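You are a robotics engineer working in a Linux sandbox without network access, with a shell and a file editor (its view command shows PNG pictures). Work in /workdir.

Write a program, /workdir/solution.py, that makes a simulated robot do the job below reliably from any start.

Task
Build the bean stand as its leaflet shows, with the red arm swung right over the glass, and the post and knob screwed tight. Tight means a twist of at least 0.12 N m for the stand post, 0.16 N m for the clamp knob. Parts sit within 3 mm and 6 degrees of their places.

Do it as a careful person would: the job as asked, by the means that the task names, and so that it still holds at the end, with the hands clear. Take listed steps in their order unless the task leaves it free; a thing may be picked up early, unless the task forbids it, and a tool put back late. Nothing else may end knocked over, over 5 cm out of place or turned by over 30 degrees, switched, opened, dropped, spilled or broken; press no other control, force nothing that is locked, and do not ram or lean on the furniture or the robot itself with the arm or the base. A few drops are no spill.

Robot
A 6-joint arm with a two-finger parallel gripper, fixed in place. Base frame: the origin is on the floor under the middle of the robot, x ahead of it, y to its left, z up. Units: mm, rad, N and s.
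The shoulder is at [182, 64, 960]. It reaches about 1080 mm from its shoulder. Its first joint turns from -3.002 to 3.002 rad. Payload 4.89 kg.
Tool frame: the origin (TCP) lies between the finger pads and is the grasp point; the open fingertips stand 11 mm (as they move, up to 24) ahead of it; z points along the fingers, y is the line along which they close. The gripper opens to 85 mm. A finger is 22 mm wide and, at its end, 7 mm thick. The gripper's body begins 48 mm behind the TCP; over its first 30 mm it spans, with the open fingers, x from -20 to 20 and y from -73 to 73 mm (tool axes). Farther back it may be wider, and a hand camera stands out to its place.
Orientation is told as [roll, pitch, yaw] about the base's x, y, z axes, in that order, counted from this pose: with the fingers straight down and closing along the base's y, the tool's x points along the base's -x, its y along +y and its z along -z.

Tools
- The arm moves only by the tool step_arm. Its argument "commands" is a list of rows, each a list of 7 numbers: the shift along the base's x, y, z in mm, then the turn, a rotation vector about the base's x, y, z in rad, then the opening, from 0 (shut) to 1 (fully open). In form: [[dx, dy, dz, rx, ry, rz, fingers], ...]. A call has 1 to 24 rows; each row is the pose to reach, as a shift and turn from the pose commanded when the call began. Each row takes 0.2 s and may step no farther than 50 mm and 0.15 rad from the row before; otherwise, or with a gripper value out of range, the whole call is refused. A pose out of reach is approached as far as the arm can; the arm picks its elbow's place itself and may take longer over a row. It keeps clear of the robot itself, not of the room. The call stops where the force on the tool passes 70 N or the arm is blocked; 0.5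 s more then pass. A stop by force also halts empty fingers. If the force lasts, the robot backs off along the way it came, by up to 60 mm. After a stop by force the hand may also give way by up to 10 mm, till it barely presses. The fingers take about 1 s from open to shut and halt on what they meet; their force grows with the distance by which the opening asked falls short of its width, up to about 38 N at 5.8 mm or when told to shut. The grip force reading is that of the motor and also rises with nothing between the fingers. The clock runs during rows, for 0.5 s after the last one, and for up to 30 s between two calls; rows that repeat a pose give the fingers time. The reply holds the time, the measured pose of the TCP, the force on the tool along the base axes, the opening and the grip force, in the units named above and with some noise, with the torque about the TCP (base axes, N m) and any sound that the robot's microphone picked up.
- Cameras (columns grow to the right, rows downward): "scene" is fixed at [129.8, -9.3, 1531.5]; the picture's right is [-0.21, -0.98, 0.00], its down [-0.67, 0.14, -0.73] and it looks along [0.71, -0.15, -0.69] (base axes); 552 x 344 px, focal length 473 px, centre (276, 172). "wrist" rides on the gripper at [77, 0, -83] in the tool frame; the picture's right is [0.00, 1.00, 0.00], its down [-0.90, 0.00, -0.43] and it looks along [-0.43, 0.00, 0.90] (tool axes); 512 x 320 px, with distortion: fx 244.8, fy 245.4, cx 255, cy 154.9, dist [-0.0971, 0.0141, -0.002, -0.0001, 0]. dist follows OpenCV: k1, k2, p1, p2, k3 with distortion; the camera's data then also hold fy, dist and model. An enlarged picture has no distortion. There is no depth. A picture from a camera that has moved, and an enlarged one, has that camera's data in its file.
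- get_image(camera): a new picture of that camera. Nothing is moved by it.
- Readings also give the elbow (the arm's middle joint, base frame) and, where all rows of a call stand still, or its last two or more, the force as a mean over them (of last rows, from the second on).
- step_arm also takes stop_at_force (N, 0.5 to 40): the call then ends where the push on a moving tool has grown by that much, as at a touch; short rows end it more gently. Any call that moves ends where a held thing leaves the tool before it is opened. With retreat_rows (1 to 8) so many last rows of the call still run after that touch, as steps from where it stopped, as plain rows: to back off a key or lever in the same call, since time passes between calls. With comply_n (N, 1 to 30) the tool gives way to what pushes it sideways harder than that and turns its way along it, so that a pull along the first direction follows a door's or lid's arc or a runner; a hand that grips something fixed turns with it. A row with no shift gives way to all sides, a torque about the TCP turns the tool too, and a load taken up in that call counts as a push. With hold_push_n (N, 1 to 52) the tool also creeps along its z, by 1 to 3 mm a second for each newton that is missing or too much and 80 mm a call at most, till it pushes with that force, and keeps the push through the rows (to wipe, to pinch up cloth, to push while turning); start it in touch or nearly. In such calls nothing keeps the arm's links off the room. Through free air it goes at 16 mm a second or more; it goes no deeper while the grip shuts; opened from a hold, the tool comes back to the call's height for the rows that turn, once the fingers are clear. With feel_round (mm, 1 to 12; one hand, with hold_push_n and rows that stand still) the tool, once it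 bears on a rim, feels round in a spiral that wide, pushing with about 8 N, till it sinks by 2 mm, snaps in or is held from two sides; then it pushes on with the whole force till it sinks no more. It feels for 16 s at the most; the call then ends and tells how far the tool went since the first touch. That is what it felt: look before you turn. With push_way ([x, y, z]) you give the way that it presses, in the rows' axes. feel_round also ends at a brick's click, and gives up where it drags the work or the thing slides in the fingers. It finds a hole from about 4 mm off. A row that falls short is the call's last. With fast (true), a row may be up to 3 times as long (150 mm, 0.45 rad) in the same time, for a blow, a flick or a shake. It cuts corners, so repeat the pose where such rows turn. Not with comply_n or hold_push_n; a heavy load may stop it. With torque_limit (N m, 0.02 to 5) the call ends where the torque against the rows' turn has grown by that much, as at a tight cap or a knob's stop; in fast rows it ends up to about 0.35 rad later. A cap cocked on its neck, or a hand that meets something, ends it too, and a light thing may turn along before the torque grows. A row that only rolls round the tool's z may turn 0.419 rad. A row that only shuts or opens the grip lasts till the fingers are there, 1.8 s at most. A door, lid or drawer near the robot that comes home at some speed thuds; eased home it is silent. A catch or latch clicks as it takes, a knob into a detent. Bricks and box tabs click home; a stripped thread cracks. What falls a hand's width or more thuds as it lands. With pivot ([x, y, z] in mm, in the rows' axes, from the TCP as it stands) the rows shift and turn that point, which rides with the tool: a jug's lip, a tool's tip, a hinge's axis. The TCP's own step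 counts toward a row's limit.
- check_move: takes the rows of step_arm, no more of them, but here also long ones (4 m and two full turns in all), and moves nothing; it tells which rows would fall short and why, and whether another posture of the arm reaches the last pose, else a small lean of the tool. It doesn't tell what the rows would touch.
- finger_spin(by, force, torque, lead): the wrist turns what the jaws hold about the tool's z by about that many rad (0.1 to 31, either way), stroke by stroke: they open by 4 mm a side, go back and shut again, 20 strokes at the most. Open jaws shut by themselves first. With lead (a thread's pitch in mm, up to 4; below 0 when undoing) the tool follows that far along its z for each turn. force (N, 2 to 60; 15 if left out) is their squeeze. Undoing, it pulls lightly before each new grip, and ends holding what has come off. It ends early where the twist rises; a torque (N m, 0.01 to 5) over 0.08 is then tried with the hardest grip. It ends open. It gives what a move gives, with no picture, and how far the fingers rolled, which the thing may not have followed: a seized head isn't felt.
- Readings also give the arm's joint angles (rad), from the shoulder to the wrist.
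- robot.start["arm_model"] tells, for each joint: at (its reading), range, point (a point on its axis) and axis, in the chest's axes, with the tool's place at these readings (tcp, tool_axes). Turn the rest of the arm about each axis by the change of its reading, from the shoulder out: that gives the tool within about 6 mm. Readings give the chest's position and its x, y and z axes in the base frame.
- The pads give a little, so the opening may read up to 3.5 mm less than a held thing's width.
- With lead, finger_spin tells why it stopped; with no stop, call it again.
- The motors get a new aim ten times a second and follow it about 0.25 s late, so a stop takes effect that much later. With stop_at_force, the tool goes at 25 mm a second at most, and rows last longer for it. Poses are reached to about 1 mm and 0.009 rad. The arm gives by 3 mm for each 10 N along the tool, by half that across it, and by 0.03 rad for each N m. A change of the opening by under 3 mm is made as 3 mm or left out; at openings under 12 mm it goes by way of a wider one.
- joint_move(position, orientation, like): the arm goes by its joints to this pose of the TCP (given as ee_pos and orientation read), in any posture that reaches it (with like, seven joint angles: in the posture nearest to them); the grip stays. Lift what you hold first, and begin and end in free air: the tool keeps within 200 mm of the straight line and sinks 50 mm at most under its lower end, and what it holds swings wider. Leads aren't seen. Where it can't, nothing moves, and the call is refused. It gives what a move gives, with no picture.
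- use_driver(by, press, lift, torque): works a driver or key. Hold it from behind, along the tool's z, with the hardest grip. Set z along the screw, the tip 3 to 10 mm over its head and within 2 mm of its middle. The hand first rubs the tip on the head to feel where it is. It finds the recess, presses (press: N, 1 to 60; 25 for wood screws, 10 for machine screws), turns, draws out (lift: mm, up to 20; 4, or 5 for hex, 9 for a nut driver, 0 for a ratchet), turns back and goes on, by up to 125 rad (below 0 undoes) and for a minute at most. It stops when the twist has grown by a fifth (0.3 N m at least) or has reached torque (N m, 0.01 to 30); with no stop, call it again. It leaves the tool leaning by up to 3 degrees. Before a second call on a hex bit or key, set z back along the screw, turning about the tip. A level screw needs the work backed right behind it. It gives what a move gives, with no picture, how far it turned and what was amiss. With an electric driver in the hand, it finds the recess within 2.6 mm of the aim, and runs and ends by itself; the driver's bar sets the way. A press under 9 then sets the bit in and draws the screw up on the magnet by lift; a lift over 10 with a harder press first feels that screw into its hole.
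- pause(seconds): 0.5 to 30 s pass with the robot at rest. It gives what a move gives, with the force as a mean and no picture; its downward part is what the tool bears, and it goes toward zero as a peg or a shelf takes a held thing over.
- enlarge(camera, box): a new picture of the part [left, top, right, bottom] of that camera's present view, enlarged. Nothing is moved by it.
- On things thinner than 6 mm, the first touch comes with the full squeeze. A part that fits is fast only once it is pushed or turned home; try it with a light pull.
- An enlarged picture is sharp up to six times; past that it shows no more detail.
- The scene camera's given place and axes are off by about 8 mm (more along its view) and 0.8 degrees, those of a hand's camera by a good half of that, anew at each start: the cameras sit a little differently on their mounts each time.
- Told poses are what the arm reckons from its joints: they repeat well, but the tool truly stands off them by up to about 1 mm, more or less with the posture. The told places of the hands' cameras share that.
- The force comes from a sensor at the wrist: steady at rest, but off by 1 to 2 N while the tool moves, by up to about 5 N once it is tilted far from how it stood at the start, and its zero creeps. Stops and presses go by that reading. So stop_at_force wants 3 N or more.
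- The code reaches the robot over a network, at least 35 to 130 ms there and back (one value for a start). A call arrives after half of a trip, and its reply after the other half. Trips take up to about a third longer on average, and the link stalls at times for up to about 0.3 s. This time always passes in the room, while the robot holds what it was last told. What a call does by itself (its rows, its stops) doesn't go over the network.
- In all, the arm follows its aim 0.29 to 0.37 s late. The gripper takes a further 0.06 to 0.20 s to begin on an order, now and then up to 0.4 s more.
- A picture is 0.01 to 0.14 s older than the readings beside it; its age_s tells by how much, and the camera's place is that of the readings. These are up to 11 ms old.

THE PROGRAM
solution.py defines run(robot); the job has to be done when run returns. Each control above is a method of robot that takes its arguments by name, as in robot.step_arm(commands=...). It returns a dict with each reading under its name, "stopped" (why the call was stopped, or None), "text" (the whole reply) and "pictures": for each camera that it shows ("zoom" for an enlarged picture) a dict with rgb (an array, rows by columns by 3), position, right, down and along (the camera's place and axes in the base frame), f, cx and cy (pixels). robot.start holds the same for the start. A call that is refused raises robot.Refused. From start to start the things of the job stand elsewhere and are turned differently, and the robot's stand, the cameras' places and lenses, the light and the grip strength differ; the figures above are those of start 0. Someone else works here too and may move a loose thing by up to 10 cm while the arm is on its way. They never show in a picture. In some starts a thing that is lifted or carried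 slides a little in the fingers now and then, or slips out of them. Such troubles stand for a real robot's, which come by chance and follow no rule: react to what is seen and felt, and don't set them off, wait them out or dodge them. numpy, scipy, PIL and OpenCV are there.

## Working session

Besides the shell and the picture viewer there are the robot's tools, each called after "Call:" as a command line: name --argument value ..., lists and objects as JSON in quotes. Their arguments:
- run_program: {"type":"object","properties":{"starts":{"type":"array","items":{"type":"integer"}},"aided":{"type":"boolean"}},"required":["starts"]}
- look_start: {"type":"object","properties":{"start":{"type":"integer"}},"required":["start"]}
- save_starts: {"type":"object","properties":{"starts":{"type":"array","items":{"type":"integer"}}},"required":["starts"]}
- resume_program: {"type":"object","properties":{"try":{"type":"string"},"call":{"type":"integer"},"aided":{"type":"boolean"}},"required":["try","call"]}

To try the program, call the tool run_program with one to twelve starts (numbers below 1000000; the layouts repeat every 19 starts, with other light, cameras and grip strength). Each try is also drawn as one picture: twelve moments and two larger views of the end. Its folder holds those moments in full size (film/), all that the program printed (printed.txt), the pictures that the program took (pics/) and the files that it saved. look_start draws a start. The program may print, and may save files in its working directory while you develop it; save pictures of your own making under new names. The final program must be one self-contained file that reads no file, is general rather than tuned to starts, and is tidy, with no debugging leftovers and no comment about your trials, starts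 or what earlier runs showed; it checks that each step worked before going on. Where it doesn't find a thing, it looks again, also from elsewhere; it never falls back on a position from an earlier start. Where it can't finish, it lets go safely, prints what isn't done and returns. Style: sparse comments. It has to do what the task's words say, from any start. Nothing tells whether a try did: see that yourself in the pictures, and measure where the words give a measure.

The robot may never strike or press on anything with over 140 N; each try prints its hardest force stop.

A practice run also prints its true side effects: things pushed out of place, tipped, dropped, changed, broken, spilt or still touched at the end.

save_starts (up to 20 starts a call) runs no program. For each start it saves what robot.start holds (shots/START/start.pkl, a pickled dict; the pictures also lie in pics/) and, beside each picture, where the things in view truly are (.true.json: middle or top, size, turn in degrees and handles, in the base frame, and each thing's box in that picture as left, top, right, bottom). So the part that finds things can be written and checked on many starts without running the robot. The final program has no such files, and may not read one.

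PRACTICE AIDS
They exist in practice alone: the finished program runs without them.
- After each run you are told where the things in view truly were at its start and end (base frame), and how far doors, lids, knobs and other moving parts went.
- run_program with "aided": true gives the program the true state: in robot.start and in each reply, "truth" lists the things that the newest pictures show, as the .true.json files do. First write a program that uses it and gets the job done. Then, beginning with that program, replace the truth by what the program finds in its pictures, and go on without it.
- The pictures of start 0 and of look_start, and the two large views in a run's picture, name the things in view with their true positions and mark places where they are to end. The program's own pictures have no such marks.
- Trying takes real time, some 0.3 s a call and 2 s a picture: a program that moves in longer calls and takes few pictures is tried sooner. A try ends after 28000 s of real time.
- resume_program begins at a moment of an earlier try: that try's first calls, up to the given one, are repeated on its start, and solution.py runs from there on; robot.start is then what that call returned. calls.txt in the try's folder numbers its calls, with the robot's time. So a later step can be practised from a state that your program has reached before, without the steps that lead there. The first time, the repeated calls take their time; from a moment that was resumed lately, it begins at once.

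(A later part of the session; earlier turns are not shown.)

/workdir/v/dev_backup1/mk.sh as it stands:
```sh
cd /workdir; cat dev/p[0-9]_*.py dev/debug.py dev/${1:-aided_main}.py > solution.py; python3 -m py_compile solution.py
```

Call:
run_program --starts '[33,35,20]' --aided true

```text
start 33: the program ran to its end; ended at 982 s after 478 calls; force stops 0; side effects: none; picture: runs/026_start33/film.png
truly, at the start (base frame, mm): stand base middle [855.0, 15.0, 741.0], turned 127.0 degrees; glass cradle middle [1015.0, -108.0, 742.0], turned 118.0 degrees; measuring glass middle [843.0, -251.0, 763.0], turned 23.0 degrees; spacer sleeve middle [681.0, 222.0, 745.0], turned 135.0 degrees; swing arm middle [742.0, -53.0, 741.0], turned -74.0 degrees; bean hopper middle [509.0, 13.0, 772.0], turned -92.0 degrees; stopper rod middle [649.0, 69.0, 806.0], turned -45.0 degrees; hopper cover middle [807.0, -156.0, 742.0], turned 66.0 degrees; stand post middle [608.0, 28.0, 800.0], turned -45.0 degrees; clamp knob middle [628.0, -99.0, 741.0], turned 100.0 degrees; blue bulb adapter middle [457.0, 101.0, 777.0], turned -45.0 degrees; green bulb adapter middle [514.0, 158.0, 777.0], turned -45.0 degrees; red bulb middle [397.0, 162.0, 772.0], turned -45.0 degrees; blue bulb middle [453.0, 218.0, 772.0], turned -45.0 degrees; dome night light middle [336.0, 223.0, 773.0], turned -45.0 degrees; yellow bulb adapter middle [392.0, 279.0, 777.0], turned -45.0 degrees
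truly, at the end (base frame, mm): stand base middle [855.0, 14.0, 741.0], turned 127.0 degrees; glass cradle middle [828.0, 49.0, 756.0], turned 126.0 degrees; measuring glass middle [828.0, 49.0, 781.0], turned 44.0 degrees; spacer sleeve middle [888.0, -30.0, 830.0], turned 136.0 degrees; swing arm middle [856.0, 13.0, 854.0], turned 126.0 degrees; bean hopper middle [828.0, 51.0, 868.0], turned -83.0 degrees; stopper rod middle [828.0, 51.0, 900.0], turned -44.0 degrees; hopper cover middle [828.0, 51.0, 917.0], turned 98.0 degrees; stand post middle [888.0, -29.0, 810.0], turned -82.0 degrees; clamp knob middle [888.0, -29.0, 878.0], turned 120.0 degrees; bean stand leaflet middle [950.0, 183.0, 863.0], turned -45.0 degrees; green bulb adapter middle [514.0, 158.0, 777.0], turned -45.0 degrees
truly, parts that move: brown mailer left inner wall turns from 90 (shut) to 0 (open) degrees: 0 at the start, 0 to 0 on the way, 0 at the end; brown mailer left lid wing turns from 90 (shut) to 0 (open) degrees: 0 at the start, 0 to 0 on the way, 0 at the end; brown mailer left back ear turns from 90 (shut) to 0 (open) degrees: 0 at the start, 0 to 0 on the way, 0 at the end; brown mailer left wall top turns from 90 (shut) to 0 (open) degrees: 0 at the start, 0 to 0 on the way, 0 at the end; brown mailer left outer wall turns from 90 (shut) to 0 (open) degrees: -0 at the start, -0 to -0 on the way, -0 at the end; brown mailer left front ear turns from 90 (shut) to 0 (open) degrees: -0 at the start, -0 to -0 on the way, -0 at the end
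Trouble: the cover is not where it was expected.
The bean stand is built.

start 35: the program ran to its end; ended at 974 s after 460 calls; force stops 0; side effects: none; picture: runs/026_start35/film.png
truly, at the start (base frame, mm): stand base middle [836.0, 93.0, 741.0], turned -30.0 degrees; glass cradle middle [1069.0, -98.0, 742.0], turned 62.0 degrees; measuring glass middle [916.0, -82.0, 763.0], turned 118.0 degrees; spacer sleeve middle [739.0, 265.0, 745.0], turned -166.0 degrees; swing arm middle [790.0, -107.0, 741.0], turned -42.0 degrees; bean hopper middle [626.0, -60.0, 772.0], turned 81.0 degrees; stopper rod middle [649.0, 140.0, 806.0], turned -45.0 degrees; hopper cover middle [533.0, 43.0, 742.0], turned 68.0 degrees; stand post middle [608.0, 99.0, 800.0], turned -45.0 degrees; clamp knob middle [725.0, -141.0, 741.0], turned -29.0 degrees; blue bulb adapter middle [458.0, 172.0, 777.0], turned -45.0 degrees; green bulb adapter middle [514.0, 228.0, 777.0], turned -45.0 degrees; red bulb middle [397.0, 233.0, 772.0], turned -45.0 degrees; blue bulb middle [453.0, 289.0, 772.0], turned -45.0 degrees; dome night light middle [336.0, 293.0, 773.0], turned -45.0 degrees; yellow bulb adapter middle [392.0, 350.0, 777.0], turned -45.0 degrees
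truly, at the end (base frame, mm): stand base middle [836.0, 93.0, 741.0], turned -30.0 degrees; glass cradle middle [875.0, 71.0, 756.0], turned 138.0 degrees; measuring glass middle [875.0, 70.0, 781.0], turned 128.0 degrees; spacer sleeve middle [788.0, 120.0, 830.0], turned 70.0 degrees; swing arm middle [835.0, 94.0, 854.0], turned -29.0 degrees; bean hopper middle [875.0, 70.0, 868.0], turned 96.0 degrees; stopper rod middle [876.0, 70.0, 900.0], turned -50.0 degrees; hopper cover middle [877.0, 70.0, 917.0], turned 60.0 degrees; stand post middle [788.0, 120.0, 810.0], turned -65.0 degrees; clamp knob middle [788.0, 120.0, 878.0], turned 2.0 degrees; bean stand leaflet middle [985.0, 215.0, 863.0], turned -45.0 degrees
truly, parts that move: brown mailer left inner wall turns from 90 (shut) to 0 (open) degrees: 0 at the start, 0 to 0 on the way, 0 at the end; brown mailer left wall top turns from 90 (shut) to 0 (open) degrees: 0 at the start, 0 to 0 on the way, 0 at the end; brown mailer left outer wall turns from 90 (shut) to 0 (open) degrees: -0 at the start, -0 to -0 on the way, -0 at the end; brown mailer left back ear turns from 90 (shut) to 0 (open) degrees: 0 at the start, 0 to 0 on the way, 0 at the end; brown mailer left lid wing turns from 90 (shut) to 0 (open) degrees: 0 at the start, 0 to 0 on the way, 0 at the end
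Trouble: the sleeve is not where it was expected.
The bean stand is built.

start 20: the program ran to its end; ended at 913 s after 457 calls; force stops 0; side effects: none; picture: runs/026_start20/film.png
truly, at the start (base frame, mm): stand base middle [796.0, 103.0, 741.0], turned -57.0 degrees; glass cradle middle [967.0, -42.0, 742.0], turned 51.0 degrees; measuring glass middle [856.0, -104.0, 763.0], turned -6.0 degrees; spacer sleeve middle [685.0, 327.0, 745.0], turned -40.0 degrees; swing arm middle [744.0, -8.0, 741.0], turned -43.0 degrees; bean hopper middle [609.0, 39.0, 772.0], turned 7.0 degrees; stopper rod middle [614.0, 175.0, 806.0], turned -45.0 degrees; hopper cover middle [782.0, -162.0, 742.0], turned 143.0 degrees; stand post middle [573.0, 134.0, 800.0], turned -45.0 degrees; clamp knob middle [703.0, -85.0, 741.0], turned -122.0 degrees; green bulb adapter middle [479.0, 264.0, 777.0], turned -45.0 degrees; blue bulb adapter middle [422.0, 207.0, 777.0], turned -45.0 degrees; blue bulb middle [418.0, 325.0, 772.0], turned -45.0 degrees; red bulb middle [361.0, 268.0, 772.0], turned -45.0 degrees; yellow bulb adapter middle [357.0, 385.0, 777.0], turned -45.0 degrees; dome night light middle [301.0, 329.0, 773.0], turned -45.0 degrees
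truly, at the end (base frame, mm): stand base middle [796.0, 103.0, 741.0], turned -57.0 degrees; glass cradle middle [820.0, 66.0, 756.0], turned 57.0 degrees; measuring glass middle [821.0, 66.0, 781.0], turned 6.0 degrees; spacer sleeve middle [766.0, 150.0, 830.0], turned -79.0 degrees; swing arm middle [795.0, 105.0, 854.0], turned -57.0 degrees; bean hopper middle [820.0, 65.0, 868.0], turned 10.0 degrees; stopper rod middle [821.0, 65.0, 900.0], turned -54.0 degrees; hopper cover middle [821.0, 65.0, 917.0], turned 165.0 degrees; stand post middle [766.0, 149.0, 810.0], turned -60.0 degrees; clamp knob middle [766.0, 149.0, 878.0], turned -104.0 degrees; bean stand leaflet middle [952.0, 239.0, 863.0], turned -45.0 degrees; lens box middle [986.0, -173.0, 739.0], turned 43.0 degrees
truly, parts that move: brown mailer left inner wall turns from 90 (shut) to 0 (open) degrees: 0 at the start, 0 to 0 on the way, 0 at the end; brown mailer left wall top turns from 90 (shut) to 0 (open) degrees: 0 at the start, 0 to 0 on the way, 0 at the end; brown mailer left front ear turns from 90 (shut) to 0 (open) degrees: -0 at the start, -0 to -0 on the way, -0 at the end; brown mailer left outer wall turns from 90 (shut) to 0 (open) degrees: -0 at the start, -0 to -0 on the way, -0 at the end; brown mailer left back ear turns from 90 (shut) to 0 (open) degrees: 0 at the start, 0 to 0 on the way, 0 at the end; brown mailer left lid wing turns from 90 (shut) to 0 (open) degrees: 0 at the start, 0 to 0 on the way, 0 at the end
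The bean stand is built.
```

```bash
cd /workdir; wc -l dev/*.py solution.py; cat dev/mk.sh dev/sum.sh; cat dev/p7_job.py
```

```text
    51 dev/aided_main.py
    71 dev/debug.py
    15 dev/exp1.py
    14 dev/grid.py
    67 dev/lib.py
     6 dev/main.py
    40 dev/mini.py
    10 dev/notes.py
   490 dev/old_job.py
    98 dev/p1_head.py
   170 dev/p2_shapes.py
   252 dev/p3_vision.py
   215 dev/p4_find.py
   181 dev/p5_motion.py
   348 dev/p6_scene.py
   556 dev/p7_job.py
    15 dev/survey_main.py
    10 dev/t1.py
     8 dev/t10.py
    12 dev/t11.py
    28 dev/t12.py
    18 dev/t13.py
    20 dev/t14.py
     3 dev/t15.py
     8 dev/t16.py
    25 dev/t2.py
    18 dev/t3.py
    48 dev/t4.py
    29 dev/t5.py
    21 dev/t6.py
    17 dev/t7.py
     3 dev/t8.py
    17 dev/t9.py
  1897 solution.py
  4781 total
cd /workdir; cat dev/p[0-9]_*.py dev/debug.py dev/${1:-main}.py > solution.py; python3 -m py_compile solution.py
for d in /workdir/runs/$1*; do echo "== $d"; grep -E "${2:-inserted [a-z]* [123]|STOP|SOUND|MOVED|DROPPED|RETRY|Trouble|Error}" $d/log.txt | cut -c1-${3:-260}; done; date

# ---------------------------------------------------------------- the job

@dataclass
class Grasp:
    width: float  # between the pads
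    tips: float  # height of the fingertips over the part's foot
    depth: float  # from the fingertips to the middle of the contact
    x: float = 0.0  # along the part
    shut: float = 0.0  # the opening asked for


@dataclass
class Seat:
    on: str  # the part that takes it
    x: float  # where along that part
    height: float  # of its foot over that part's foot, when home
    entry: float  # how far above home it first meets anything
    turns: float = 0.0  # of its thread


GRASPS = {
    "cradle": Grasp(58, 8.5, 8), "glass": Grasp(57, 47, 18, shut=52), "post": Grasp(12, 82, 18),
    "sleeve": Grasp(21.5, 8, 11), "arm": Grasp(14, 3.5, 5, x=50), "knob": Grasp(35.7, 5, 7),
    "hopper": Grasp(56, 58, 13), "rod": Grasp(12, 76, 14), "cover": Grasp(23.5, 12.5, 5.5),
}
POST_BY_ITS_BODY = Grasp(20, 63.5, 4)
ARM_BY_ITS_RING = Grasp(38, 2, 6, x=SPAN)
FALLEN_GRASPS = {
    "cradle": Grasp(58, 14, 6), "glass": Grasp(53.5, 42, 8, shut=47), "post": Grasp(20, 50, 6),
    "sleeve": Grasp(21.5, 19, 5), "knob": Grasp(35.7, 14, 4), "hopper": Grasp(56, 67, 10), "rod": Grasp(12, 60, 6),
    "cover": Grasp(23.5, 18, 3),
}

# In the leaflet's order.
SEATS = {
    "cradle": Seat("base", SPAN, 14.2, 5), "glass": Seat("cradle", 0, 4.2, 20),
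    "post": Seat("base", 0, 14.3, 9.5, turns=3), "sleeve": Seat("post", 0, 71.2, 61),
    "arm": Seat("post", 0, 101.2, 31), "knob": Seat("post", 0, 122.8, 9.5, turns=6),
    "hopper": Seat("arm", SPAN, -16.0, 30), "rod": Seat("hopper", 0, 22.0, 12), "cover": Seat("hopper", 0, 78.8, 49),
}
THREAD_PITCH = 1.25
SNUG, FIRM = 0.11, 0.25
TIGHT = {"post": 0.12, "knob": 0.16}
ATTEMPTS = 5


def in_hand(grasp, tilt, flip=False):
    """A part's frame in the tool's, when it is taken upright with the tool tilted so."""
    height = grasp.tips + grasp.depth * np.cos(tilt) + 8 * abs(np.sin(tilt))
    axes = tool_frame([0, 0, 0, 0, tilt]).axes.T @ spin(UP * np.pi * flip)
    contact = np.array([0, 0, tip_reach(grasp.width) - grasp.depth])
    return Frame(contact - axes @ [grasp.x, 0, height], axes)


def hold_tilt(hold):
    """The tool's tilt when the part that it holds so is upright."""
    axis = FINGERS_DOWN @ hold.axes[:, 2]
    return -np.arctan2(axis[0], axis[2])


def pose_for(hold, foot, yaw, lean=0.0):
    """The pose that has a held part's foot at that point: upright, or leaning toward the fingers' level."""
    tilt = hold_tilt(hold)
    pose = np.array([0, 0, 0, yaw, tilt - np.sign(tilt) * lean])
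    pose[:3] = foot - tool_frame(pose).outer(hold.at)
    return pose


def cheapest(options):
    """Of options that begin with their cost, the cheapest one that is possible at all; or None."""
    return min((option for option in options if option[0] < np.inf), key=lambda option: option[0], default=None)


class Job(Scene):
    def __init__(self, robot):
        super().__init__(robot)
        self.grasp = None
        self.free_spots = None
        self.blocked = []

    # ---- planning

    def home(self, name):
        """The frame at which a part is to end."""
        seat = SEATS[name]
        under = self.frames[seat.on]
        foot = under.outer([seat.x, 0, seat.height])
        return upright(foot, self.frames["base"].yaw) if name == "arm" else Frame(foot, under.axes)

    def is_home(self, name):
        """Whether the part is on its seat, be it still at the start of its thread."""
        frame, home = self.frames[name], self.home(name)
        return (name != self.held and stands(frame) and apart(frame.at, home.at) < 4
                and -4 < frame.at[2] - home.at[2] < 2.5 + SEATS[name].turns * THREAD_PITCH)

    def mouth(self, name):
        """Where the part's foot first meets anything on its way home."""
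        if name == "cover":
            return self.frames["rod"].outer(UP * SHAPES["rod"].height)
        return self.home(name).outer(UP * SEATS[name].entry)

    def hover(self, name):
        """How far above home the part is clear of all that it goes into."""
        return 75.0 if name == "rod" else SEATS[name].entry + 15

    def look_height(self, name):
        return SHAPES[name].height - GRASPS[name].tips + 45

    def pose_cost(self, relief, poses, points, rise):
        """The cost of having the hand at these poses and that far above: low with room and reach to spare."""
        spare = min(self.linkage.spare(pose + [0, 0, up, 0, 0]) for pose in poses for up in (0, rise))
        room = min(relief.clearance(tool_frame(pose).outer(points)) for pose in poses) if spare >= 0 else -1
        if room < 0:
            return np.inf
        tool = tool_frame(poses[0])
        tried = sum(apart(tool.at, old.at) < 20 and abs(tool.axes[:, 1] @ old.axes[:, 1]) > 0.85 for old in self.blocked)
        return 60 / (room + 2) + 40 / (spare + 4) + 0.5 * abs(poses[0][3] - self.linkage.bearing(poses[0])) + 12 * tried

    def choose_yaw(self, relief, hold, foot, opening, rise, yaws=None, sweep=(0.0,), sight=None, lean=0.0):
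        """The best yaw for having a part, held so, at that foot: its cost and itself."""
        points = hand_points(opening)
        bearing = self.linkage.bearing(foot)
        best = (np.inf, None)
        for yaw in bearing + (np.arange(-22, 23) * 0.13 if yaws is None else wrap(np.array(yaws) - bearing)):
            poses = [pose_for(hold, foot, yaw + turn, lean) for turn in sweep]
            cost = self.pose_cost(relief, poses, points, rise)
            if cost < best[0] and sight is not None:
                eye = tool_frame(poses[0] + [0, 0, rise, 0, 0]).outer(LENS_AT)
                cost += 3 * (relief.rise(np.linspace(sight, eye, 30)[8:]) > 15)
            if cost < best[0]:
                best = (cost, yaw)
        return best

    def choose_place(self, name, hold):
        """The cost and the yaw of putting a part, held so, in its seat."""
        seat, home = SEATS[name], self.home(name)
        if abs(hold_tilt(hold)) > (0.06 if seat.turns else 0.85):
            return np.inf, None
        yaws = [home.yaw - (tool_frame(pose_for(hold, home.at, 0.0)) @ hold).yaw] if name == "arm" else None
        sweep = (0.0, -0.9, -1.8, -2.6) if seat.turns else (0.0,)
        in_line = [other for other in self.done if apart(self.frames[other].at, home.at) < 15]
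        relief = self.relief([name, "base", *in_line])
        return self.choose_yaw(relief, hold, home.at, GRASPS[name].width + 14, self.hover(name), yaws, sweep)

    def choose_spot(self, name, hold, width, lean):
        """The cost and the pose of putting a held part down on the bench, leaning by no more than it did."""
        shape, relief, options = SHAPES[name], self.relief([name]), []
        spread = circle(shape.length / 2 if not shape.round or lean > 0.3 else shape.bodies[0].radius, 3)
        spread = np.vstack([spread * [k, k, 1] for k in (0.3, 0.65, 1)])
        rated = [(relief.rise(spot + spread) + 0.02 * abs(apart(spot, self.linkage.pivot) - 680), spot)
                 for spot in self.free_spots]
        spots = []
        for _, spot in sorted(rated, key=lambda option: option[0]):
            if len(spots) < 5 and relief.clearance(spot + spread * [0.6, 0.6, 1]) >= 3 and all(apart(spot, other) > 50 for other in spots):
                spots.append(spot)
        for rest in sorted([Frame(np.zeros(3))] + shape.falls, key=lambda rest: -rest.axes[2, 2]):
            resting = np.arccos(np.clip(rest.axes[2, 2], -1, 1))
            if options or resting > lean + 0.1:
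                break
            for spot in spots:
                inward = self.linkage.bearing(spot) + np.pi
                foot = spot + UP * rest.at[2] + heading(inward) * rest.at[0]
                yaws = inward + np.pi * (hold_tilt(hold) > 0) + np.arange(-3, 4) * 0.2 if resting else None
                cost, yaw = self.choose_yaw(relief, hold, foot, min(width + 18, FULL_OPENING), 80, yaws, lean=resting)
                if yaw is not None:
                    options.append((cost + 40 * resting, pose_for(hold, foot, yaw, resting)))
        return cheapest(options) or (np.inf, None)

    def choose_grasp(self, name, grasp, onward=None):
        """The hold and the yaw for taking a standing part. onward: the cost of what follows, for a hold."""
        frame, relief = self.frames[name], self.relief([name])
        best = (np.inf, None, None)
        for tilt in (0.0, 0.15, -0.15, 0.3, -0.3, 0.42, -0.42, 0.52, 0.62, 0.72):
            for flip in (False, True) if name == "arm" else (False,):
                cost = 12 * abs(tilt) + 2 * flip
                if cost + 5 > best[0]:
                    continue
                hold = in_hand(grasp, tilt, flip)
                yaws = [frame.yaw - np.pi * flip] if name == "arm" else None
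                taking, yaw = self.choose_yaw(relief, hold, frame.at, min(grasp.width + 22, FULL_OPENING),
                                              self.look_height(name), yaws, sight=frame.at + UP * SHAPES[name].height)
                if yaw is not None:
                    cost += taking + (onward(hold) if onward else 0)
                    best = min(best, (cost, hold, yaw), key=lambda choice: choice[0])
        if best[1] is None:
            raise Trouble(f"no way to take the {name}")
        return best[1:]

    def choose_fallen_grasp(self, name):
        """The hold and the pose for taking a part that is not upright, slantwise, so that it can be raised."""
        if name not in FALLEN_GRASPS:
            raise Trouble(f"the {name} has fallen over")
        shape, grasp, frame = SHAPES[name], FALLEN_GRASPS[name], self.frames[name]
        relief, points = self.relief([name]), hand_points(min(grasp.width + 18, FULL_OPENING))
        lean = np.arccos(np.clip(frame.axes[2, 2], -1, 1))
        frames = [frame]
        if name == "sleeve":
            frames.append(frame @ Frame(UP * shape.height, FINGERS_DOWN))
        floor, options = frame.outer(shape.skin)[:, 2].min(), []
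        for frame in frames:
            contact = frame.outer(UP * grasp.tips)
            towards = [np.arctan2(frame.axes[1, 2], frame.axes[0, 2])] if lean < 2.9 else np.arange(6) * np.pi / 3
            for toward, side, slant in combinations(towards, [1, -1], [0, 0.5, 0.65, 0.8, 0.95]):
                depth = min(grasp.depth, (contact[2] - floor - 2 - 11 * np.sin(slant)) / np.cos(slant))
                bearing = self.linkage.bearing(contact)
                pose = np.array([0, 0, 0, bearing + wrap(toward + np.pi * (side < 0) - bearing), side * slant])
                pose[:3] = contact - tool_frame(pose).outer(UP * (tip_reach(grasp.width) - depth))
                cost = self.pose_cost(relief, [pose], points, 70) + max(-depth, 0)
                if cost < np.inf:
                    hold = tool_frame(pose).inverse() @ frame
                    options.append((cost + self.choose_spot(name, hold, grasp.width, lean)[0], hold, pose))
        if not cheapest(options):
            raise Trouble(f"no way to take the fallen {name}")
        return cheapest(options)[1:]

    def vantage(self, name, pose, mouth):
        """A pose near the given one from which the held part hides little of this one about its mouth."""
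        shape, frame, relief, options = SHAPES[name], self.frames[name], self.relief(), []
        for back, side in [(45, 0), (30, 0), (30, 35), (30, -35), (0, 50), (0, -50), (-25, 55), (-25, -55), (0, 0)]:
            shifted = pose + [*(heading(pose[3]) * back + heading(pose[3] + np.pi / 2) * side), 0, 0]
            shifted[2] += max(relief.rise(tool_frame(shifted).outer(self.carried())) - 10, 0)
            if self.linkage.spare(shifted) >= 0:
                tool = tool_frame(shifted)
                points = outline(self.expected_view(tool), shape, frame, self.screens(name, frame, tool))[0]
                seen = np.sum(np.linalg.norm(frame.outer(points) - mouth, axis=1) < 40)
                options.append((-seen * (1 - abs(side) / 500 - (shifted[2] - pose[2]) / 300), shifted))
        if not options:
            raise Trouble(f"no way to look at the {name}")
        return cheapest(options)[1]

    # ---- taking and putting down

    def measure_hold(self):
        """Sees how the held part, which is about upright, sits in the fingers."""
        shape, reach = SHAPES[self.held], tip_reach(self.grasp.width)
        tool = self.hand.measured
        frame = tool @ self.hold
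        play = max(frame.at[2] + shape.height - tool.outer(UP * reach)[2], 3.0)
        picture = self.close_up(shape, frame, 7.0, -UP * play)
        tool = picture.tool
        contact = Frame(tool.outer(UP * (reach - self.grasp.depth)), spin(UP * self.hand.pose[3]))
        slides = combinations(np.arange(-3, 3.1), 0, -np.arange(-3, play + 1), 0, np.arange(-8, 9) * 0.025, 0)
        costs = np.minimum(np.abs(slides), 12) @ [0.01, 0, 0.004, 0, 0.6, 0]
        frame = search(picture, shape, tool @ self.hold, slides, 1.0, pivot=contact, costs=costs)
        frame, share, _ = fit_part([picture], shape, frame, [1, 0.4, 1, 0.004, 0.02, 0.004], axes=tool.axes)
        hold = tool.inverse() @ frame
        note("hold", self.held, picture, shape, frame, share, (), hold.at - self.hold.at, np.degrees(Rotation.from_matrix(hold.axes @ self.hold.axes.T).as_rotvec()))
        if share < 0.25:
            raise Trouble(f"the {self.held} is not seen in the fingers")
        self.hold = hold

    def come_down(self, name, goal):
        if not self.hand.go(goal, stop_at_force=6):
            self.blocked.append(tool_frame(goal))
            raise Trouble(f"the fingers met something on the way down to the {name}")

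    def straddle(self, name, hold, yaw, opening):
        """Comes down round a standing part with open fingers, looking at it on the way."""
        hand, before = self.hand, self.frames[name]
        hand.grip(opening)
        above = np.array([0, 0, self.look_height(name), 0, 0])
        self.travel(pose_for(hold, before.at, yaw) + above)
        frame = self.measure(name, 6.0)
        if name not in self.done and not self.retrying:
            self.check_neighbours()
        goal = pose_for(hold, frame.at, yaw + wrap(frame.yaw - before.yaw) * (name == "arm"))
        hand.go(goal + above, goal + above - [0, 0, 35, 0, 0])
        self.come_down(name, goal)
        if name not in self.done and apart(self.measure(name, 3.0).at, frame.at) > 2.5:
            raise Trouble(f"the {name} has moved")

    def close_on(self, name, grasp, hold):
        self.hand.grip(grasp.shut)
        log("gripped", name, self.hand.measured.inner(self.frames[name].at) - hold.at, self.hand.opening, self.hand.reading["gripper_force"], self.hand.pose[3:])
        if abs(self.hand.opening - grasp.width + 0.8) > 3:
            raise Trouble(f"the fingers missed the {name}")
        self.held, self.hold, self.grasp = name, hold, grasp

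    def pick(self, name):
        """Takes a standing part: such that it can be put in as it is held, if there is a way."""
        grasp = GRASPS[name]
        try:
            hold, yaw = self.choose_grasp(name, grasp, lambda hold: self.choose_place(name, hold)[0])
        except Trouble:
            hold, yaw = self.choose_grasp(name, grasp, lambda hold: self.choose_spot(name, hold, grasp.width, 0.0)[0])
        self.straddle(name, hold, yaw, grasp.width + 22)
        self.close_on(name, grasp, hold)

    def pick_fallen(self, name):
        hold, goal = self.choose_fallen_grasp(name)
        self.hand.grip(FALLEN_GRASPS[name].width + 18)
        self.travel(goal + [0, 0, 70, 0, 0])
        self.come_down(name, goal)
        self.close_on(name, FALLEN_GRASPS[name], hold)

    def set_down(self):
        """Puts the held part on a free spot of the bench, upright if there is a way."""
        hand, name, width = self.hand, self.held, self.grasp.width
        lean = np.arccos(np.clip((hand.measured @ self.hold).axes[2, 2], -1, 1))
        goal = self.choose_spot(name, self.hold, width, lean)[1]
        if goal is None:
            raise Trouble(f"no room to put the {name} down")
        self.travel(goal + [0, 0, 50, 0, 0])
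        planned = tool_frame(goal) @ self.hold
        if stands(planned):
            with suppress(Trouble):
                self.measure_hold()
            goal = pose_for(self.hold, planned.at, goal[3])
            hand.go(goal + [0, 0, 50, 0, 0])
        hand.go(goal - [0, 0, 4, 0, 0], step=5, stop_at_force=4)
        frame = hand.measured @ self.hold
        log("set down", name, frame.at - planned.at, np.degrees(np.arccos(frame.axes[2, 2])), goal[3:])
        self.frames[name], self.held = Frame(np.array([*frame.at[:2], planned.at[2]]), planned.axes), None
        if stands(planned):
            self.frames[name] = upright(self.frames[name].at, frame.yaw)
        hand.grip(width + 18)
        hand.climb(hand.pose[2] + 80)
        if not stands(planned):
            self.frames[name] = self.look_closely(name, [self.frames[name]]) or self.frames[name]

    def fetch(self, name):
        """Takes a part such that it can be put in, if need be by way of a better place on the bench."""
        for _ in range(4):
            if not self.held:
                (self.pick if stands(self.frames[name]) else self.pick_fallen)(name)
            if self.grasp is GRASPS[name] and self.choose_place(name, self.hold)[1] is not None:
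                return
            self.set_down()
        raise Trouble(f"no way to hold the {name} for putting it in")

    # ---- putting in

    def bring(self, name):
        """Brings the held part to just over its seat. Returns the yaw to put it in with."""
        hand, seat = self.hand, SEATS[name]
        yaw = self.choose_place(name, self.hold)[1]
        guide = "rod" if name == "cover" else seat.on
        over = pose_for(self.hold, self.home(name).at + UP * self.hover(name), yaw)
        self.travel(self.vantage(guide, over, self.mouth(name)))
        for other in dict.fromkeys(["base"] * (name == "arm") + [seat.on, guide]):
            self.measure(other)
        self.measure_hold()
        if self.choose_place(name, self.hold)[1] is None:
            raise Trouble(f"the {name} has slid too far in the fingers")
        if name == "arm":
            yaw += wrap(self.home(name).yaw - (tool_frame(pose_for(self.hold, UP, yaw)) @ self.hold).yaw)
        goal = pose_for(self.hold, self.mouth(name) + UP * 4, yaw)
        above = [*goal[:2], max(hand.pose[2], goal[2]), *goal[3:]]
        hand.go(hand.raised(above[2] - hand.pose[2]), above, *[goal] * (name != "rod"), step=20)
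        self.measure_hold()
        log("over seat", name, (hand.measured @ self.hold).at - self.mouth(name), goal[3:])
        return yaw

    def insert(self, name):
        hand, seat = self.hand, SEATS[name]
        yaw = self.bring(name)
        home, mouth = self.home(name), self.mouth(name)
        hand.go(pose_for(self.hold, mouth + UP * 3, yaw), step=5, stop_at_force=6)
        way = unit(home.at - mouth)
        for attempt in range(4):
            depth = (home.at - (hand.measured @ self.hold).at) @ way + 4
            if attempt % 2 == 0:
                hand.go(hand.pose + [*(way * depth), 0, 0], step=5, stop_at_force=8, comply_n=1.5)
            else:
                hand.follow([hand.pose] * 4, hold_push_n=8, feel_round=1.5 + attempt, push_way=[*map(float, way)])
            hand.adopt()
            short = (hand.measured @ self.hold).at - home.at
            log("inserted", name, attempt, short, hand.reading["contact_force"])
            if short[2] < seat.turns * THREAD_PITCH + 3.5:
                break
        else:
            raise Trouble(f"the {name} did not go in")
        self.frames[name], self.held = home, None
        if seat.turns:
            self.run_down(2 * np.pi * seat.turns - 1.8)
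            if name == "knob":
                self.twist(SNUG)
        hand.grip(GRASPS[name].width + 14)
        hand.go(hand.raised(self.look_height(name) - 15 + 25 * (name in ("sleeve", "cover"))), step=20)
        frame = self.measure(name, 3.0, seated=True)
        log("placed", name, frame.at - home.at, np.degrees(frame.axes[:2, 2]), np.degrees(wrap(frame.yaw - home.yaw)))

    def fit(self, name):
        if not self.is_home(name):
            self.fetch(name)
            self.insert(name)
        if not self.is_home(name):
            raise Trouble(f"the {name} does not sit in its place")
        self.done.append(name)

    # ---- screwing

    def run_down(self, angle):
        """Spins the part between the fingers down the free length of its thread."""
        while angle > 0.3:
            reading = self.robot.finger_spin(by=min(angle, 15.6), force=25, torque=0.08, lead=THREAD_PITCH)
            self.hand.reading = reading
            self.hand.adopt()
            log(reading["text"].splitlines()[-2:], self.hand.pose)
            if "stopped" in reading["text"]:
                return
            angle -= max(float(reading["fingers rolled"]), 0.5)

    def felt_twist(self, pauses=2):
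        readings = [self.hand.reading] + [self.robot.pause(seconds=0.5) for _ in range(pauses)]
        return float(np.mean([reading["moment"][2] for reading in readings]))

    def twist(self, torque, enough=np.inf, snug=False):
        """Turns what stands between the open fingers, step by step, until it resists with that torque.

        Where the fingers slip first, a twist that passes enough again and again will do.
        """
        hand, opening, felt = self.hand, self.hand.opening, [0.0]
        first = self.linkage.bearing(hand.pose) + 1.6
        advance = -np.array([0, 0, THREAD_PITCH / (2 * np.pi), 1, 0])
        for _ in range(3):
            hand.go([*hand.pose[:3], first, 0.0])
            rest = self.felt_twist(5)
            hand.grip(0)
            while hand.pose[3] > first - 3.2:
                hand.go(hand.pose + advance * (0.07 if snug or max(felt) > 0.09 else 0.22))
                felt.append(self.felt_twist() - rest)
                if felt[-1] > torque or sum(value > enough for value in felt) > 3:
                    log("  twist", np.array(felt[-14:]), len(felt), hand.reading["contact_force"])
                    hand.grip(opening)
                    return
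            log("  twist on", np.array(felt[-14:]), hand.reading["contact_force"])
            hand.grip(opening)
        raise Trouble("the thread does not come tight")

    def tighten(self, name):
        grasp = POST_BY_ITS_BODY if name == "post" else GRASPS[name]
        hold = in_hand(grasp, 0.0)
        self.straddle(name, hold, self.choose_place(name, hold)[1], grasp.width + 14)
        gap = self.frames[name].at[2] - self.home(name).at[2]
        if gap > 2:
            self.run_down(2 * np.pi * gap / THREAD_PITCH)
            self.hand.grip(grasp.width + 14)
        self.twist(FIRM, 1.2 * TIGHT[name], snug=name == "knob" and gap <= 2)
        self.hand.go(self.hand.raised(self.look_height(name)), step=20)
        log("tightened", name, true_yaws(self.robot))
        self.frames[name] = self.home(name)
        self.measure("base")
        gap = self.measure(name).at[2] - self.home(name).at[2]
        log("placed", name, self.frames[name].at - self.home(name).at)
        if gap > 2.5:
            raise Trouble(f"the {name} is not screwed right down")

    def swing_arm(self, lead=0.0):
        """Swings the arm over the glass, and by the lead beyond. Returns whether it had to be moved."""
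        hand, more = self.hand, 0.0
        for attempt in range(4):
            hold, yaw = self.choose_grasp("arm", ARM_BY_ITS_RING)
            self.travel(self.linkage.within_reach(
                pose_for(hold, self.frames["arm"].at, yaw) + [0, 0, self.look_height("arm") + 20, 0, 0]))
            self.measure("base")
            arm = upright(self.frames["arm"].at, self.frames["arm"].yaw)
            picture = self.close_up(SHAPES["arm"], arm, 25)
            turns = combinations(0, 0, [-1, 0, 1], 0, [0, 0.025, 0.05], np.arange(-0.3, 0.3, 0.008))
            self.frames["arm"] = search(picture, SHAPES["arm"], arm, turns, 1.2, self.screens("arm", arm), arm)
            off = wrap(self.home("arm").yaw + lead - self.measure("arm", 1.5).yaw)
            log("arm off by", np.degrees(off), true_yaws(self.robot))
            if abs(off) < 0.013 + 0.003 * attempt:
                return attempt > 0
            more += np.clip(off, -0.02, 0.02) * (attempt > 0)
            self.straddle("arm", hold, yaw + wrap(self.frames["arm"].yaw - arm.yaw), ARM_BY_ITS_RING.width + 14)
            hand.grip(0)
            off = wrap(self.home("arm").yaw + lead - self.frames["arm"].yaw)
            arc = [pose_for(hold, self.frames["arm"].at, hand.pose[3] + turn) for turn in np.linspace(0, off + more, 6)]
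            hand.follow(arc + arc[-1:], stop_at_force=6)
            hand.grip(ARM_BY_ITS_RING.width + 14)
            self.frames["arm"] = moved(self.frames["arm"], np.array([0, 0, 0, 0, 0, off]))
        raise Trouble("the arm does not stay over the glass")

    def clamp_arm(self):
        """Tightens the knob with the arm over the glass. The knob drags the arm along a little."""
        self.swing_arm(lead=0.01)
        for _ in range(3):
            self.tighten("knob")
            if not self.swing_arm():
                return
        raise Trouble("the arm does not stay over the glass")

    # ---- the whole

    def begin(self):
        self.survey(rows=self.first_look())
        places = np.array([frame.at[:2] for frame in self.frames.values()])
        spots = combinations(*(np.arange(low, high, 20) for low, high in zip(places.min(0), places.max(0))), self.bench)
        self.free_spots = spots[Delaunay(places).find_simplex(spots[:, :2]) >= 0]

    def recover(self, name, trouble):
        """Gets the hand clear after a trouble with that part, and looks anew at how things stand."""
        hand = self.hand
        hand.adopt()
        if self.held and (isinstance(trouble, Dropped) or hand.opening < self.grasp.width - 4.5):
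            over_seat = apart((hand.measured @ self.hold).at, self.home(name).at) < 20
            self.frames[name] = self.home(name) if over_seat else upright([*hand.pose[:2], self.bench])
            self.held = None
        if not self.held:
            hand.grip(max(hand.opening, GRASPS[name].width) + 14)
        hand.climb(self.survey_height)
        if not self.held:
            hand.grip(FULL_OPENING)
        self.survey([name] * (name not in (self.held, *self.done)))

    def persist(self, name, step):
        """Does a step with that part, and begins it anew after each trouble."""
        trouble = None
        for attempt in range(ATTEMPTS):
            self.retrying = attempt > 0
            try:
                if trouble and name:
                    self.recover(name, trouble)
                if self.held and attempt > 1:
                    self.set_down()
                return step()
            except (Trouble, ValueError, self.robot.Refused) as error:
                trouble = error
                print(f"Trouble: {trouble}.")
                log("RETRY", repr(trouble), self.hand.reading["t"], self.hand.pose, "" if isinstance(trouble, Trouble) else traceback.format_exc())
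        raise Trouble(str(trouble))

    def withdraw(self):
        """Puts down whatever is held, and takes the hand away."""
        hand = self.hand
        hand.adopt()
        if self.held:
            with suppress(Trouble, ValueError, self.robot.Refused):
                hand.climb(self.survey_height)
                self.set_down()
        if self.held:
            with suppress(Dropped):
                hand.go(hand.raised(self.bench - hand.pose[2]), step=5, stop_at_force=4)
        hand.grip(hand.opening + 14)
        hand.climb(self.survey_height)


def run(robot):
    job = Job(robot)
    steps = [(None, "finding the parts", job.begin)]
    for name in SEATS:
        steps.append((name, f"fitting the {name}", partial(job.fit, name)))
        if name == "post":
            steps.append((name, "screwing the post tight", partial(job.tighten, name)))
        if name == "knob":
            steps.append((name, "clamping the arm over the glass", job.clamp_arm))
    try:
        while steps:
            job.persist(steps[0][0], steps[0][2])
            steps.pop(0)
        print("The bean stand is built.")
    except Trouble as trouble:
        print(f"Stopped: {trouble}. Not done: {', '.join(words for _, words, _ in steps)}.")
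    job.withdraw()
```

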